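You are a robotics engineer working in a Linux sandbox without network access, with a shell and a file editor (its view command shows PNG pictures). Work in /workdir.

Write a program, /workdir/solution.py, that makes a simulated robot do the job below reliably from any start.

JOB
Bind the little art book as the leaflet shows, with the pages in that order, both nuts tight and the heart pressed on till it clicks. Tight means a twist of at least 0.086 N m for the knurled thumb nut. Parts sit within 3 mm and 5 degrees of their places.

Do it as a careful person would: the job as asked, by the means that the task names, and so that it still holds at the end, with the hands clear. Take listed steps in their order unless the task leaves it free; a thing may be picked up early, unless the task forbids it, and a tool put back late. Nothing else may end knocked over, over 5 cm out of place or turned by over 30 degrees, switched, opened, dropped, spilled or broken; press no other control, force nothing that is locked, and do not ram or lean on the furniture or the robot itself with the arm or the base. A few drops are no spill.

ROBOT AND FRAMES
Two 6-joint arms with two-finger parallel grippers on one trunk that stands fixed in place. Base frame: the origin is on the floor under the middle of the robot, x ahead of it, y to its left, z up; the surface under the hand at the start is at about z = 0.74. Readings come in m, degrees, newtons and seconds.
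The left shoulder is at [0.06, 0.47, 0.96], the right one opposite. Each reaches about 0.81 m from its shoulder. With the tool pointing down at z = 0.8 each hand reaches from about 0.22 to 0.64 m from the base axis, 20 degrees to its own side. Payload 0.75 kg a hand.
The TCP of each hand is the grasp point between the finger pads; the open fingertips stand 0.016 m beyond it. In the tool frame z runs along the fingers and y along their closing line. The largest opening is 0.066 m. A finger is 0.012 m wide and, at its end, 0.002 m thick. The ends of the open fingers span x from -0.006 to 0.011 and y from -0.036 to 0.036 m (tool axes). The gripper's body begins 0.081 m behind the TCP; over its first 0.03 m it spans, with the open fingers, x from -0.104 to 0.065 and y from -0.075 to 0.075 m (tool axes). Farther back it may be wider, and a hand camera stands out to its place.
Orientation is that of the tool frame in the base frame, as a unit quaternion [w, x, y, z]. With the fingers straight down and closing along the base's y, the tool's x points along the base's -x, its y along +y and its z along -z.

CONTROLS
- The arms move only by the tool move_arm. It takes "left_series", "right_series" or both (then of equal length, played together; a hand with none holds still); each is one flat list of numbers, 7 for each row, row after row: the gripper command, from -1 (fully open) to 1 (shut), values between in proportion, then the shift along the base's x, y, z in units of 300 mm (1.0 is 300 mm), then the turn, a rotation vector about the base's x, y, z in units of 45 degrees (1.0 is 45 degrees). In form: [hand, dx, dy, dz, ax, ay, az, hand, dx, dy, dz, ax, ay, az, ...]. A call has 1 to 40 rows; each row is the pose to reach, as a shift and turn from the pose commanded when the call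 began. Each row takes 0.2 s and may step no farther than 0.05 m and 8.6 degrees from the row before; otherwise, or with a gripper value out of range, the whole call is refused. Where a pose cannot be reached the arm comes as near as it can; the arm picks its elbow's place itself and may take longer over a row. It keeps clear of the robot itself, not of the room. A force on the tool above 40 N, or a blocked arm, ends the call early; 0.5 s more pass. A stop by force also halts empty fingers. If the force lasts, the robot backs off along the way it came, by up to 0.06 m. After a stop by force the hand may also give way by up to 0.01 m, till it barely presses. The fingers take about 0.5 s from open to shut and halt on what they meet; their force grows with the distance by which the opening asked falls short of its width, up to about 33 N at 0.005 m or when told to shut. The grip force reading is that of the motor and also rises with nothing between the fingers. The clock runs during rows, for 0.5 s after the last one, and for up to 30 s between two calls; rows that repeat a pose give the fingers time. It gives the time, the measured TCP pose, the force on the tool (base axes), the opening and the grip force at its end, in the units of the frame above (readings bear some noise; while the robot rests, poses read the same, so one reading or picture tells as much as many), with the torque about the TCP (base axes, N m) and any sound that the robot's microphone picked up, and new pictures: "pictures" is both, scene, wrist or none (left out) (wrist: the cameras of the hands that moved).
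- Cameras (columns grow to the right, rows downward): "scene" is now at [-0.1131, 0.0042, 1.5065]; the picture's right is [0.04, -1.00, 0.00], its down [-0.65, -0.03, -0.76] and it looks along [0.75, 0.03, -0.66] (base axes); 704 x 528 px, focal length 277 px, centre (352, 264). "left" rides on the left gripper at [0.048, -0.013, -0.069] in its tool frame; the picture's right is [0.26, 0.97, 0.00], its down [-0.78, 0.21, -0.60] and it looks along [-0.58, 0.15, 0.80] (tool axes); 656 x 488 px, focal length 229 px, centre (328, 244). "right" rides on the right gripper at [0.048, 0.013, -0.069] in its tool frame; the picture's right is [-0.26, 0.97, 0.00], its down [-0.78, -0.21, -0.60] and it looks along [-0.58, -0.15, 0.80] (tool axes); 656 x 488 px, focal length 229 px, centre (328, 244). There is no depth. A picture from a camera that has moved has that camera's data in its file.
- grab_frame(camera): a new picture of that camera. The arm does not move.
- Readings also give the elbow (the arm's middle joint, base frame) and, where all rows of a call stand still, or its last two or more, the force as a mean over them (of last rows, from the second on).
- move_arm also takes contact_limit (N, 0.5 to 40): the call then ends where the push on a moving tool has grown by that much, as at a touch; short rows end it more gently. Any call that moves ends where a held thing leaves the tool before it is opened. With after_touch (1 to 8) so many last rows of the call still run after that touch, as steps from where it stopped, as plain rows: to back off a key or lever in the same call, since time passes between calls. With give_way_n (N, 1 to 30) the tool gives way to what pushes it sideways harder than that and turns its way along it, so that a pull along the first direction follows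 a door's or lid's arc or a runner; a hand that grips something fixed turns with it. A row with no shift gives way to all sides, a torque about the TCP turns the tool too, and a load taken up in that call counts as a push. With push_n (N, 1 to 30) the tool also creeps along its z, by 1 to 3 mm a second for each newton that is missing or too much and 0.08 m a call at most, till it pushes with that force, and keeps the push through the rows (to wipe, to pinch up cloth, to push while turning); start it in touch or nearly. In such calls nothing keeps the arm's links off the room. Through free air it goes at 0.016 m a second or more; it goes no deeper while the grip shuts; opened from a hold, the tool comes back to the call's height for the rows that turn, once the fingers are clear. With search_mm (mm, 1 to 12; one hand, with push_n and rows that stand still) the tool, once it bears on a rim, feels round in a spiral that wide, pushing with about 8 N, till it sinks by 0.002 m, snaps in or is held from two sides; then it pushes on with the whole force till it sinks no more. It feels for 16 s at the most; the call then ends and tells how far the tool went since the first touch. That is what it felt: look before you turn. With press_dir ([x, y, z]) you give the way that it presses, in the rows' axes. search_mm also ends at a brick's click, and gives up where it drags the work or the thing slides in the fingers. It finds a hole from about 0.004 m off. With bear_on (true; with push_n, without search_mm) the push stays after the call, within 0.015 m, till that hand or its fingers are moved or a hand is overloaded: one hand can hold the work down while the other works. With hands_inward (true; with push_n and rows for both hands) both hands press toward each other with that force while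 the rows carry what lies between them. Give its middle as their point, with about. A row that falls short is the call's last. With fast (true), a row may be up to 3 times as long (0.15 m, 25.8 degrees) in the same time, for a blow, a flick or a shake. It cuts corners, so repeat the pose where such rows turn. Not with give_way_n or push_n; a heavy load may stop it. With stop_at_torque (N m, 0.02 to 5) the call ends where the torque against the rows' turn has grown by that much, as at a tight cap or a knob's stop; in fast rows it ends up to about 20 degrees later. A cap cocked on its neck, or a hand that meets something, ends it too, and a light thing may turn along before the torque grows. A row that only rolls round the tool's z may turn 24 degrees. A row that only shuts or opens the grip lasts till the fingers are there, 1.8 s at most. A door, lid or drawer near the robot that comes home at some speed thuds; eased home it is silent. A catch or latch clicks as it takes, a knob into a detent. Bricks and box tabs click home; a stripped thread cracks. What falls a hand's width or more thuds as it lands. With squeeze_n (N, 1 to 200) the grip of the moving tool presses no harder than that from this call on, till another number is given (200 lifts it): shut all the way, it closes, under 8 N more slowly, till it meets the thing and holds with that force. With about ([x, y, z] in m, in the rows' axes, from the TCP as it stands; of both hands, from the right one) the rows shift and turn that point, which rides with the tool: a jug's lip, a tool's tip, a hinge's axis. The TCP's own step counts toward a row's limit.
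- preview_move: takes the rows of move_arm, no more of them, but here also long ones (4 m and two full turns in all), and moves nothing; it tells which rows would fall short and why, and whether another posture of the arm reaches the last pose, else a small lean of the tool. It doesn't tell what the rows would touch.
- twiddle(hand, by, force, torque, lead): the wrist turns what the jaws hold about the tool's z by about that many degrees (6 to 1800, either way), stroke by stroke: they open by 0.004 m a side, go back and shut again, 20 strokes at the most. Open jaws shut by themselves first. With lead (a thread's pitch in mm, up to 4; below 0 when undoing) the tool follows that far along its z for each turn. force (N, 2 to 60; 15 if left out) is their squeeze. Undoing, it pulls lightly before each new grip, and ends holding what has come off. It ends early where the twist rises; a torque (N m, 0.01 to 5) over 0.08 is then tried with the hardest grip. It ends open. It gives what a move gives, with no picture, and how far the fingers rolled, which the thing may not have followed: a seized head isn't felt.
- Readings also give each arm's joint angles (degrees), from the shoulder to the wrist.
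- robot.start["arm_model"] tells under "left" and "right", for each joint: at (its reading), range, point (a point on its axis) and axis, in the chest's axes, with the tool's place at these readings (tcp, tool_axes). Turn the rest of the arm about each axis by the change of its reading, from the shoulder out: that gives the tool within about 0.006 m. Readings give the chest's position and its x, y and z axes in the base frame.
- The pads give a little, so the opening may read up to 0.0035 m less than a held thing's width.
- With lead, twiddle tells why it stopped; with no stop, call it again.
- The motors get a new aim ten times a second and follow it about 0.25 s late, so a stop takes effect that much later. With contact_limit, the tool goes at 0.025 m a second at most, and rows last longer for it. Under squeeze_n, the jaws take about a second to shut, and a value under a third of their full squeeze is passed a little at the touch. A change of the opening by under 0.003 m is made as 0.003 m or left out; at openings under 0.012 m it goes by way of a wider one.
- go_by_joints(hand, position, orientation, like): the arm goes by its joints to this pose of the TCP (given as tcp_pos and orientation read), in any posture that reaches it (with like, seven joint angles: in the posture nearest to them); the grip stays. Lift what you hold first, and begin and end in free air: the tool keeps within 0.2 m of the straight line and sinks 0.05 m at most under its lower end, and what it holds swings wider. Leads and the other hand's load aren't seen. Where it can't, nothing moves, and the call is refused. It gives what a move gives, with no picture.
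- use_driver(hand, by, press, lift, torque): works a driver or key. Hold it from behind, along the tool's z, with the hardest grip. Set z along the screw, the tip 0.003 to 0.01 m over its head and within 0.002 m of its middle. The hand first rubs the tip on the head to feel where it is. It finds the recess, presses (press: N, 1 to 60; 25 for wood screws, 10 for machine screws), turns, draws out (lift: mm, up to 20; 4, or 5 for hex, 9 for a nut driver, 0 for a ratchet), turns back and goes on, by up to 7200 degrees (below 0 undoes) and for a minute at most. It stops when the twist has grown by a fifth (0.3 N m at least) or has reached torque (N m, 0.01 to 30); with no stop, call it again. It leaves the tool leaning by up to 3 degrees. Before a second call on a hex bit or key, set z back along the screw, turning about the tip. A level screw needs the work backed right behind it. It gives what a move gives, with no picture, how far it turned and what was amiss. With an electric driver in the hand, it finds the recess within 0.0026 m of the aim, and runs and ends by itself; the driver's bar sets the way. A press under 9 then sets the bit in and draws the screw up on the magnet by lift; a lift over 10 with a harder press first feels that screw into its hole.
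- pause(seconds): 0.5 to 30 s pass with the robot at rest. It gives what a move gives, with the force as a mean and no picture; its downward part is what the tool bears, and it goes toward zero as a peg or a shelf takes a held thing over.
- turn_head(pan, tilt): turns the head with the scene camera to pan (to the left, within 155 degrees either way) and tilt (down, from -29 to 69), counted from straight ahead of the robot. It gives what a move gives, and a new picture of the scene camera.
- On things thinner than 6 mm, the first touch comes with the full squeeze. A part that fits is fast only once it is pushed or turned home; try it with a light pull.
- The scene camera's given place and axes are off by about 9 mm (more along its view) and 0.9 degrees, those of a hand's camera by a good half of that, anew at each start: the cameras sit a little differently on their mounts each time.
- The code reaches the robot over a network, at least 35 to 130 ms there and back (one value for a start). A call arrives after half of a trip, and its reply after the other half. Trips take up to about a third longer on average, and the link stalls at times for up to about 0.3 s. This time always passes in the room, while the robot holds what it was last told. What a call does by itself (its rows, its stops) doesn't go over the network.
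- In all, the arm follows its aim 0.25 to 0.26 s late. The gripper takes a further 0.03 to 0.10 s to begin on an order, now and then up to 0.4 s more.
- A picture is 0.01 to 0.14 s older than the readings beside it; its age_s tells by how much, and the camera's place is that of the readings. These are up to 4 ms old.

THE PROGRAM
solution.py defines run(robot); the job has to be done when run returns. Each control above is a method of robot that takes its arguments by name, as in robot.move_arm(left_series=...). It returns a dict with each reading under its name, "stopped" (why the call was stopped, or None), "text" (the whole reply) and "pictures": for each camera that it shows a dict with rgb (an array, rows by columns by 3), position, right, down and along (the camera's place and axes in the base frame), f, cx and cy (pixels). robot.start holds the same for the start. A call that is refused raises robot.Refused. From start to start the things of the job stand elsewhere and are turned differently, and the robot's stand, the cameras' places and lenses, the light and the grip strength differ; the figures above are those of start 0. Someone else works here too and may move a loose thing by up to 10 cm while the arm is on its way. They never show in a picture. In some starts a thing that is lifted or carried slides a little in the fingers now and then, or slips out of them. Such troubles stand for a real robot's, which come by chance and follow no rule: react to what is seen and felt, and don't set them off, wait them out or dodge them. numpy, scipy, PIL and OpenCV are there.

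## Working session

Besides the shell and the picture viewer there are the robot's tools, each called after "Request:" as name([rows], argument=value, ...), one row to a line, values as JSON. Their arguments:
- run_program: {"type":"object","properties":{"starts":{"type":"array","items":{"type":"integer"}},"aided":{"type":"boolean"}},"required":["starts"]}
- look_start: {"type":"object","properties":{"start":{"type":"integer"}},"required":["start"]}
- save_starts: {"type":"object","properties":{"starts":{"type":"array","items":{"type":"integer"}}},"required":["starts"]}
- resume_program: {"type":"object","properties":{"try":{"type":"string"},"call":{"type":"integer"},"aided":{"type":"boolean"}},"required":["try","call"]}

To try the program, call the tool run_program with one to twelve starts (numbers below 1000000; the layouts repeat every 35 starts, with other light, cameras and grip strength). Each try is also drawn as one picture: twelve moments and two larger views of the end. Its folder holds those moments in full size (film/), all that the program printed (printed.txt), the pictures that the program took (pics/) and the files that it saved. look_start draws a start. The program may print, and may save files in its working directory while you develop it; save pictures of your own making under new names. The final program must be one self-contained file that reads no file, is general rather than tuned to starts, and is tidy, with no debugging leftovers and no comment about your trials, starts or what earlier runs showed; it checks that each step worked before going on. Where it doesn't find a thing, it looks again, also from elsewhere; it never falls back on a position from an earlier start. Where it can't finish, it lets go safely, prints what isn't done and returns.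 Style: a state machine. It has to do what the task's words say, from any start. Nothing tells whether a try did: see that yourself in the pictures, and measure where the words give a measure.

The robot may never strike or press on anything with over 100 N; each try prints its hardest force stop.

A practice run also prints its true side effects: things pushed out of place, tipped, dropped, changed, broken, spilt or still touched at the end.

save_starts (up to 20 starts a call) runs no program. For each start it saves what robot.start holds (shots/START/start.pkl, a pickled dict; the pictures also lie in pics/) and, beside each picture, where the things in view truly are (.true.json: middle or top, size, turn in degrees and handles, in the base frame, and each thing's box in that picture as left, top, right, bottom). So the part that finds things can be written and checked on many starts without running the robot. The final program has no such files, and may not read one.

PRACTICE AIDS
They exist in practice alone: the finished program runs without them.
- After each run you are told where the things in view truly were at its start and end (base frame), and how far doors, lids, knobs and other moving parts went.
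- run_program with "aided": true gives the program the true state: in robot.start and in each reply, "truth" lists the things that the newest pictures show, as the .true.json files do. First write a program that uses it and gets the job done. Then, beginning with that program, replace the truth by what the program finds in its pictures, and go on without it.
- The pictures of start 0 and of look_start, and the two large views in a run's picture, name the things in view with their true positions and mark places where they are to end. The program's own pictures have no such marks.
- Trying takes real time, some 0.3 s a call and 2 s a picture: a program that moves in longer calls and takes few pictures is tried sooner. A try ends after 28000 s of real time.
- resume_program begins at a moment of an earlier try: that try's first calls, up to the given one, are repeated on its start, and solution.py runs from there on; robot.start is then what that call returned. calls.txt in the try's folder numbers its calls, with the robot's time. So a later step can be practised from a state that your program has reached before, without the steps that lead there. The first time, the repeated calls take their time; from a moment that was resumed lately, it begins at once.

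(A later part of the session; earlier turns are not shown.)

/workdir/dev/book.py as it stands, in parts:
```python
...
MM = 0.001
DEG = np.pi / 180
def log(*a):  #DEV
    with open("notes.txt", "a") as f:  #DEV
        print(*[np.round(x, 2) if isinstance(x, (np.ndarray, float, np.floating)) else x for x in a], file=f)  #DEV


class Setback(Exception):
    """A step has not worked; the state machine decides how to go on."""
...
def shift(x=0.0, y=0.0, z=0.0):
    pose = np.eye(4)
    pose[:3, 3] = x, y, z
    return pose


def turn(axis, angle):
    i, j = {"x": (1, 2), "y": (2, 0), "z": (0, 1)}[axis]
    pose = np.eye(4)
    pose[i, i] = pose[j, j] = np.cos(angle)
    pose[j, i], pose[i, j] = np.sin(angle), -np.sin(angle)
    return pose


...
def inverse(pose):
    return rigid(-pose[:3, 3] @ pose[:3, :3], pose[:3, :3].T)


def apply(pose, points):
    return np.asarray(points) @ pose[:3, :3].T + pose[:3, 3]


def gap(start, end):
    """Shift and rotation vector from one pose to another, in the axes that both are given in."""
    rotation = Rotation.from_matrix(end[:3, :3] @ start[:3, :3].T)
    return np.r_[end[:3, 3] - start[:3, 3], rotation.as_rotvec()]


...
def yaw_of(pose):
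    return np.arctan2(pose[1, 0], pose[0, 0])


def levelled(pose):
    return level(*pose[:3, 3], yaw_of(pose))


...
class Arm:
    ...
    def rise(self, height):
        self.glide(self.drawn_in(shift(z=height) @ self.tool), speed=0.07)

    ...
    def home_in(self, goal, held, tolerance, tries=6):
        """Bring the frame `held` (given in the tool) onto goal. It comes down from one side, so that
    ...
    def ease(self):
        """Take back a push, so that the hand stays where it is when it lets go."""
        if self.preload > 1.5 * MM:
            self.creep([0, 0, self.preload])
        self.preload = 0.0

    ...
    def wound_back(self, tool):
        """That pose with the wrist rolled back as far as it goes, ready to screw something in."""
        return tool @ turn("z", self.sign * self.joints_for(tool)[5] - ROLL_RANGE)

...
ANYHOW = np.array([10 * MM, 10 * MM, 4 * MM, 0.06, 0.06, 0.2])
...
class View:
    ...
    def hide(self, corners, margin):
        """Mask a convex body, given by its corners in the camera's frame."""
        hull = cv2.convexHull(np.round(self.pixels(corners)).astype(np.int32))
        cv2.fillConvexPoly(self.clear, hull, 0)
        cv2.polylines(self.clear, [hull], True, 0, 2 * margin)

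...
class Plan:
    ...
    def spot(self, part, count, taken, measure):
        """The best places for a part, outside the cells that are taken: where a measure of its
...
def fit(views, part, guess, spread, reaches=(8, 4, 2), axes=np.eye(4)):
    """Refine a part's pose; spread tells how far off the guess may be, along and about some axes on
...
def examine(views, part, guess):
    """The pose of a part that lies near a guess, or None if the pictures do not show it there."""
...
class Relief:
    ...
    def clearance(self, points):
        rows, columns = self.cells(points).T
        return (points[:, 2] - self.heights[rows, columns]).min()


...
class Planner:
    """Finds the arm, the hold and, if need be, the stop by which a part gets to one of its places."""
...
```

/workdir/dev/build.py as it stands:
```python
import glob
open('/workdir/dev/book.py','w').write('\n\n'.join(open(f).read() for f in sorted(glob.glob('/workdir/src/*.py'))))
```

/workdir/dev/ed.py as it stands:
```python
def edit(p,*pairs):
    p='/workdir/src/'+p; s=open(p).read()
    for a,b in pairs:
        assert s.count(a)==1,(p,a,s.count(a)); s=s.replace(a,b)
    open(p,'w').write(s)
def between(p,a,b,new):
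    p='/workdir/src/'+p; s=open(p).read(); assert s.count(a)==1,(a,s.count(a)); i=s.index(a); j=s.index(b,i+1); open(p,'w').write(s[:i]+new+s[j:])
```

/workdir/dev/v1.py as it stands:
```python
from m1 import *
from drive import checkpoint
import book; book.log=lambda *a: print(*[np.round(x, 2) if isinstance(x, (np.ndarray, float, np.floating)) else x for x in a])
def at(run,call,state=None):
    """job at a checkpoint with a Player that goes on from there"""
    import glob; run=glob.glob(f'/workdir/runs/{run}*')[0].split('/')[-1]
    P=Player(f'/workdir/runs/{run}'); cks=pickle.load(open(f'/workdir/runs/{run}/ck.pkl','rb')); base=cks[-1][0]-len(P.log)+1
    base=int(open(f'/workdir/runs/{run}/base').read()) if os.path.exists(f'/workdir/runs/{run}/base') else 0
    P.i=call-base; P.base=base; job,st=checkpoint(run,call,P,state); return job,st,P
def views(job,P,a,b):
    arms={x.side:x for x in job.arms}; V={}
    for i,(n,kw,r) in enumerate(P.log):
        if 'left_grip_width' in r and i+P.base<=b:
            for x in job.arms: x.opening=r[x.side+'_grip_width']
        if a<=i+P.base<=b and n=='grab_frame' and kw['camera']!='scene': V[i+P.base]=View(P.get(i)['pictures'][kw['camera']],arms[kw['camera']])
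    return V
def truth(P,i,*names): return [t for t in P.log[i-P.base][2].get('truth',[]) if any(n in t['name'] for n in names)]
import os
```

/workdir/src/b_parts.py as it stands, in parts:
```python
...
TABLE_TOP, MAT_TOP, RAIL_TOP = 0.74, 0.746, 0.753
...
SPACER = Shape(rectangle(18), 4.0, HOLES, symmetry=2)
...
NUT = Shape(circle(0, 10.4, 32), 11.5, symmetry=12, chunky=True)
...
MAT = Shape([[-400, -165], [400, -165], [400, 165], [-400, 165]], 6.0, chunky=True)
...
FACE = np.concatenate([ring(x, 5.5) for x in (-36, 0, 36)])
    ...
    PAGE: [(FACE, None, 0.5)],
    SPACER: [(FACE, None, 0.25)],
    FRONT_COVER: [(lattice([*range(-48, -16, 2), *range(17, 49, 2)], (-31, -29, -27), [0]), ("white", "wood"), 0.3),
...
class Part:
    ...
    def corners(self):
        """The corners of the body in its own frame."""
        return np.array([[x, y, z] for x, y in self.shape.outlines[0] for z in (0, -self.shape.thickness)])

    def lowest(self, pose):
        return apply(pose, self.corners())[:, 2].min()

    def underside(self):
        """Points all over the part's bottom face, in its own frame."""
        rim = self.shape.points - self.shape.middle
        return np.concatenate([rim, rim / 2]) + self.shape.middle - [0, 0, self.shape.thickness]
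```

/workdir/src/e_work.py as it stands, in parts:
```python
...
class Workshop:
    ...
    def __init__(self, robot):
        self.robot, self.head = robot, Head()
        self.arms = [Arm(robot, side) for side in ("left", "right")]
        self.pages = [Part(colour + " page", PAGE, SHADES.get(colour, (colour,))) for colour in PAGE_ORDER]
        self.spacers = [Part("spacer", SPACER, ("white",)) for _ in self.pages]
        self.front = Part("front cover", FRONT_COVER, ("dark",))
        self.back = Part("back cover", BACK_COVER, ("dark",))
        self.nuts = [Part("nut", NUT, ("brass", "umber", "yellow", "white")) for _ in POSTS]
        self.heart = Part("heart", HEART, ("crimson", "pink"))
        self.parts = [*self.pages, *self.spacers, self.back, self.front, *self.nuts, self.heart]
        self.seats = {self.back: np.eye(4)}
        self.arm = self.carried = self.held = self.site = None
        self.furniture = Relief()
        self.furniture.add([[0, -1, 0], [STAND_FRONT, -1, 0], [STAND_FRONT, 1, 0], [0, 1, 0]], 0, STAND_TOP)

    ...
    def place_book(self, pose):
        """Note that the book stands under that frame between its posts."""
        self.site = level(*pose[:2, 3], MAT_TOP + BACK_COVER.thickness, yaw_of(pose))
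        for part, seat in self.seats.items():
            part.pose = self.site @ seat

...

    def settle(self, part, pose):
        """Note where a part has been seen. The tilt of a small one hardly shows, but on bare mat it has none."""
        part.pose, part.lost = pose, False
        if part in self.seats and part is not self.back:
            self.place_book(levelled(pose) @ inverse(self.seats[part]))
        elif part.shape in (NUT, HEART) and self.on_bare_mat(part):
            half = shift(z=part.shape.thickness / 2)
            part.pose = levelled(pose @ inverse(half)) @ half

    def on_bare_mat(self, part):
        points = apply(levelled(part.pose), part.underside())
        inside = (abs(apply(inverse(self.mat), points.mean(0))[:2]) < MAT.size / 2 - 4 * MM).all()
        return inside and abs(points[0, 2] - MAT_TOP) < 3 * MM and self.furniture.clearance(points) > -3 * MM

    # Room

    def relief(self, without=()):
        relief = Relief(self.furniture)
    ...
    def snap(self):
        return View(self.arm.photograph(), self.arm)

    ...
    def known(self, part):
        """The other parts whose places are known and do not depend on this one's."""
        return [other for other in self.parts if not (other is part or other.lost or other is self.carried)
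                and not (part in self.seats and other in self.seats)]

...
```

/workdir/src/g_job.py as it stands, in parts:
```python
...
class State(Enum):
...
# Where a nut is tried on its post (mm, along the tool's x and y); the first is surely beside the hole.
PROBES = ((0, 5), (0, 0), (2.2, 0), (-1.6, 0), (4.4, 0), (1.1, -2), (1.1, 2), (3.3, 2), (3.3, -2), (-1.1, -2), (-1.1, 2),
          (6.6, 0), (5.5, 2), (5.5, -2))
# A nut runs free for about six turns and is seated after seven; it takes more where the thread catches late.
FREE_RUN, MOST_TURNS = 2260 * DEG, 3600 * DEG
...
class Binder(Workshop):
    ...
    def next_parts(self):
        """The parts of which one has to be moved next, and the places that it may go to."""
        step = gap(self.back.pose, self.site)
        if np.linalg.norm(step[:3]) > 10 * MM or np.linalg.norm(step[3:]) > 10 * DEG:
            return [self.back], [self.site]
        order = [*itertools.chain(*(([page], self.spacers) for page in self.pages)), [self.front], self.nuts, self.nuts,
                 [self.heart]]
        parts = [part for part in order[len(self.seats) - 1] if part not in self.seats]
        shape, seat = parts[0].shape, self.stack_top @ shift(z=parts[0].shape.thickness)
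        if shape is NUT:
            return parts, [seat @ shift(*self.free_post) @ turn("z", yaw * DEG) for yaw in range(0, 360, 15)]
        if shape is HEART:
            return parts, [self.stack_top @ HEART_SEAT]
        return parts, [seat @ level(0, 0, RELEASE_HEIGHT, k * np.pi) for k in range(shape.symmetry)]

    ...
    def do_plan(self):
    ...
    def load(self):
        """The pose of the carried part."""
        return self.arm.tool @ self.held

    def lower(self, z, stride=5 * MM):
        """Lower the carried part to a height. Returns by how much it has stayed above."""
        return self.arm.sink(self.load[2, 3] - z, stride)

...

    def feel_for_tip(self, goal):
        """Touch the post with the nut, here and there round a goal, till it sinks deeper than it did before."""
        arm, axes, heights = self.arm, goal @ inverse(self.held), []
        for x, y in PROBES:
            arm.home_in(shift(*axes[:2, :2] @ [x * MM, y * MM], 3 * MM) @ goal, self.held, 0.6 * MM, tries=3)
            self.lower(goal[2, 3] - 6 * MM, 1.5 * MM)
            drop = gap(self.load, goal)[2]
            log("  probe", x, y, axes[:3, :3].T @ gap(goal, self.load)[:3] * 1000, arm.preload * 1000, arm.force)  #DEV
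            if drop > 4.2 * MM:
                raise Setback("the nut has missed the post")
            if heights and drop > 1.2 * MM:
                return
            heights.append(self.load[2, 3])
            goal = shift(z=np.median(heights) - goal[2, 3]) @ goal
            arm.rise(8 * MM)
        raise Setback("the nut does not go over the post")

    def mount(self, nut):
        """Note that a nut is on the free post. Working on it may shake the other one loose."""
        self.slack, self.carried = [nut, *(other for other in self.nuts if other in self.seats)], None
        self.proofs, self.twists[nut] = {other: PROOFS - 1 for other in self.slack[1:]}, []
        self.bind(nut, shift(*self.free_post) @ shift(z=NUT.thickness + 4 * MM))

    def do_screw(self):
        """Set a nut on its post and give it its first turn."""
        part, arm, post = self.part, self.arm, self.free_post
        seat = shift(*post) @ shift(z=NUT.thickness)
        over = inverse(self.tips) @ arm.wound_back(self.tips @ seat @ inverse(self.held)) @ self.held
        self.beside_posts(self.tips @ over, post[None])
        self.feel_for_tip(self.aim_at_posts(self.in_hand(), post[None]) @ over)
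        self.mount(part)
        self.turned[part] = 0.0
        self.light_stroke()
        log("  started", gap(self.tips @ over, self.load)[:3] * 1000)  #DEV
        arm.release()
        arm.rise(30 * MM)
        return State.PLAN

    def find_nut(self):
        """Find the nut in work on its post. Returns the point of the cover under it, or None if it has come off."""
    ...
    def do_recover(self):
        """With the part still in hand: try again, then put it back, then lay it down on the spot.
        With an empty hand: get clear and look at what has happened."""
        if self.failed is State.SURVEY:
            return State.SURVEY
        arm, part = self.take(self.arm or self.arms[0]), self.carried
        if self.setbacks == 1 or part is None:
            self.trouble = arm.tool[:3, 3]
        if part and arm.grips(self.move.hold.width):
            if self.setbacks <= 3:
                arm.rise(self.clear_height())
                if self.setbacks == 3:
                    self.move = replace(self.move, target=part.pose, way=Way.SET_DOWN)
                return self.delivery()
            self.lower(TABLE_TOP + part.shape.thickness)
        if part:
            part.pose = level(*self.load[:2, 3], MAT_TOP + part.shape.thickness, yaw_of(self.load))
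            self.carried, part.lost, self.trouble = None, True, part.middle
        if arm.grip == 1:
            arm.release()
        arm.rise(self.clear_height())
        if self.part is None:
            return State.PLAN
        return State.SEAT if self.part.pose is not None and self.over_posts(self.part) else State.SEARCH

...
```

```bash
cd /workdir; grep -H -B4 SETBACK runs/054_start{78,80,85,86}/notes.txt | grep -v "home " | cut -c10-210; cat > /tmp/e.py <<'EOF'
import sys; sys.path.insert(0,'/workdir/dev')
from ed import *
edit('b_parts.py',("SPACER: [(FACE, None, 0.25)],",'SPACER: [(FACE, ("white", "mat"), 0.3)],'))
between('e_work.py','    def settle(','    # Room','''    def settle(self, part, pose):
        """Note where a part has been seen. Its tilt and height show less well than its place; on bare mat they are known."""
        part.pose, part.lost = pose, False
        if part in self.seats and part is not self.back:
            self.place_book(levelled(pose) @ inverse(self.seats[part]))
        elif self.on_bare_mat(part):
            middle = shift(*part.shape.middle[:2], -part.shape.thickness / 2)
            flat = levelled(pose @ middle) @ inverse(middle)
            part.pose = shift(z=max(0.0, MAT_TOP - 1 * MM - part.lowest(flat))) @ flat

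    def on_bare_mat(self, part):
        points = apply(part.pose, part.underside())
        inside = (abs(apply(inverse(self.mat), points.mean(0))[:2]) < MAT.size / 2 - 4 * MM).all()
        free = self.furniture.clearance(points * [1, 1, 0] + [0, 0, MAT_TOP]) > -1 * MM
        return inside and free and points[:, 2].mean() < MAT_TOP + 3 * MM

''')
edit('e_work.py',('''        self.arm = self.carried = self.held = self.site = None
''','''        self.arm = self.carried = self.held = self.site = self.mat = None
'''),("elif self.on_bare_mat(part):","elif self.mat is not None and self.on_bare_mat(part):"))
between('g_job.py','PROBES = (','# A nut runs free','''PROBES = (1, 5), (1, 0), (3.2, 0), (-1.2, 0), (0, 2), (2, -2), (2, 2), (0, -2)
''')
between('g_job.py','    def feel_for_tip(','    def mount(','''    def cover_at_post(self):
        """Where the front cover shows round the free post, past the nut in the hand."""
        view = self.snap()
        view.hide(apply(inverse(view.camera) @ self.load, self.part.corners()), 3)
        pose, _, _ = fit([view], self.front, self.front.pose, ANYHOW, (16, 12, 6, 4, 2, 2))
        log("  cover", *fit([view], self.front, pose, ANYHOW / 100, (2,))[1:], (apply(pose, self.free_post) - apply(self.front.pose, self.free_post)) * 1000, gap(self.front.pose, pose)[3:] / DEG)  #DEV
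        return apply(pose, self.free_post)

    def feel_for_tip(self, goal):
        """Touch the post with the nut, here and there round a goal, till it sinks deeper than it
        did before, or till the book comes up with it because the thread has caught."""
        arm, axes, heights, covers = self.arm, goal @ inverse(self.held), [], []
        for x, y in PROBES:
            arm.home_in(shift(*axes[:2, :2] @ [x * MM, y * MM], 3 * MM) @ goal, self.held, 0.6 * MM, tries=3)
            self.lower(goal[2, 3] - 6 * MM, 1.5 * MM)
            drop = gap(self.load, goal)[2]
            log("  probe", x, y, axes[:3, :3].T @ gap(goal, self.load)[:3] * 1000, arm.preload * 1000, arm.force)  #DEV
            if drop > 4.2 * MM:
                raise Setback("the nut has missed the post")
            if not heights and drop < -2.8 * MM:
                self.held = shift(z=-drop) @ self.held
                raise Setback("the nut has slid in the fingers")
            if heights and drop > 1.2 * MM:
                return
            heights.append(self.load[2, 3])
            arm.rise(8 * MM)
            covers.append(self.cover_at_post())
            if covers[-1][2] > covers[0][2] + 2.5 * MM:
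                self.lower(heights[-1] - 3 * MM, 1.5 * MM)
                return
            drift = np.clip(covers[-1] - covers[-2:][0], -1.5 * MM, 1.5 * MM)
            goal = shift(*drift[:2], np.median(heights) - goal[2, 3]) @ goal
        raise Setback("the nut does not go over the post")

''')
edit('g_job.py',('''        over = inverse(self.tips) @ arm.wound_back(self.tips @ seat @ inverse(self.held)) @ self.held
''','''        wound = arm.wound_back(self.tips @ seat @ inverse(self.held)) @ self.held
        over = seat @ turn("z", yaw_of(wound) - yaw_of(self.tips))
'''),
('''        log("  started", gap(self.tips @ over, self.load)[:3] * 1000)  #DEV
''','''        log("  started", gap(self.tips @ over, self.load)[:3] * 1000)  #DEV
        if "truth" in self.robot.start:  #DEV
            height, keep = self.load[2, 3], self.seats.pop(part)  #DEV
            arm.rise(8 * MM); log("  LIFTED"); self.cover_at_post(); self.lower(height, 1.5 * MM); arm.ease()  #DEV
            self.seats[part] = keep  #DEV
'''),
('''        if shape is NUT:
            return parts, [seat''','''        if shape is NUT:
            on_book = [nut for nut in parts if nut.pose[2, 3] > seat[2, 3] - 5 * MM]
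            return on_book or parts, [seat'''),
('''        """With the part still in hand: try again, then put it back, then lay it down on the spot.
        With an empty hand: get clear and look at what has happened."""''','''        """With the part still in hand: try again, then put it back, then lay it down on the spot; a
        nut is put back at once, for a new grip. With an empty hand: get clear and look at what has happened."""'''),
('''                if self.setbacks == 3:
''','''                if self.setbacks == 3 or self.failed is State.SCREW:
'''))
EOF
python3 /tmp/e.py && python3 dev/build.py; cd dev; cat > /tmp/a.py <<'EOF'
import sys; sys.path.insert(0,'/workdir/dev')
from v1 import *
job,st,P=at('054_start110',936,'LOOK')
V=list(views(job,P,936,942).values()); print(examine(V,job.part,job.part.pose) is not None)
job,st,P=at('054_start70',612,'LOOK')
V=list(views(job,P,612,618).values()); p=examine(V,job.part,job.part.pose); job.settle(job.part,p); print(job.part.pose[:3,3], len(Planner(job,job.part).starts))
job,st,P=at('054_start70',1097,'PLAN')
sp=[p for p in job.loose if p.shape is SPACER][0]; job.settle(sp,sp.pose); job.doubted=None; print(job.do_plan())
EOF
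python3 /tmp/a.py
```

```text
start78/notes.txt-   STOPPED out of reach ['right hand out of reach, approached as far as the arm can: row 1 (row 1: joint 2 at its end (1 is at the shoulder); short by 0.004 m and 0.0 degrees)']
start78/notes.txt:SETBACK PICK Setback('a move was cut short: out of reach') 

start78/notes.txt-    homed right 3.2 [0.13 0.02 0.35] [-0.08 -0.24  0.28]
start78/notes.txt-  sunk -0.17 [0.9  0.52 0.17]
start78/notes.txt-  gripped 2.7 16.1
start78/notes.txt-   STOPPED stopped in row 4 (right hand): the held thing left the tool; the commanded pose is now the measured one []
start78/notes.txt:SETBACK DRAG Setback('a move was cut short: stopped in row 4 (right hand): the held thing left the tool; the commanded pose is now the measured one') 

start80/notes.txt-@ 704 THREAD 728
start80/notes.txt-  in hand 78 0.95 [ 0.28 -0.03  1.72  0.63  0.27  0.44]
start80/notes.txt-  beside 87.58 [-54.   0.  20.] 30.0
start80/notes.txt-   STOPPED stopped in row 1 (left hand): the held thing left the tool; the commanded pose is now the measured one []
start80/notes.txt:SETBACK THREAD Setback('a move was cut short: stopped in row 1 (left hand): the held thing left the tool; the commanded pose is now the measured one') 

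start85/notes.txt-@ 693 LOOK 735
start85/notes.txt-   examine spacer 2 149 0.98 [11.31  3.07] [ 266.37 -162.28  757.37] [ 0.21 -0.   86.93]
start85/notes.txt-  seen [-3.38  1.11  0.14] [-0.3   0.67  0.07]
start85/notes.txt-@ 699 PICK 745
start85/notes.txt:SETBACK PICK Setback('there is no room for the hand') 

start86/notes.txt-    homed left 1.5 [-0.04 -0.22  0.67] [-0.   -0.24 -0.25]
start86/notes.txt-  caught 3.75 [-1.5   1.18  0.26] [-1.6  2.7  9.4]
start86/notes.txt-  caught 3.75 [-0.9   0.84  0.26] [-1.3 -0.3  4.1]
start86/notes.txt:SETBACK THREAD Setback('the holes have missed the posts') 
   examine spacer 2 120 0.88 [10.54  0.4 ] [ 270.25 -193.48  756.55] [ 1.16  0.26 87.91]
False
   examine spacer 2 97 0.68 [5.5  2.89] [452.55  24.38 745.63] [-4.14  0.46  1.5 ]
[0.45 0.02 0.75] 0
State.SEARCH
```

```bash
cd /workdir; wc -l src/*.py; cat /tmp/a.py
```

```text
   431 src/a_core.py
   147 src/b_parts.py
   342 src/c_vision.py
    45 src/d_room.py
   318 src/e_work.py
   292 src/f_plan.py
   730 src/g_job.py
  2305 total
import sys; sys.path.insert(0,'/workdir/dev')
from v1 import *
job,st,P=at('054_start110',936,'LOOK')
V=list(views(job,P,936,942).values()); print(examine(V,job.part,job.part.pose) is not None)
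job,st,P=at('054_start70',612,'LOOK')
V=list(views(job,P,612,618).values()); p=examine(V,job.part,job.part.pose); job.settle(job.part,p); print(job.part.pose[:3,3], len(Planner(job,job.part).starts))
job,st,P=at('054_start70',1097,'PLAN')
sp=[p for p in job.loose if p.shape is SPACER][0]; job.settle(sp,sp.pose); job.doubted=None; print(job.do_plan())
```

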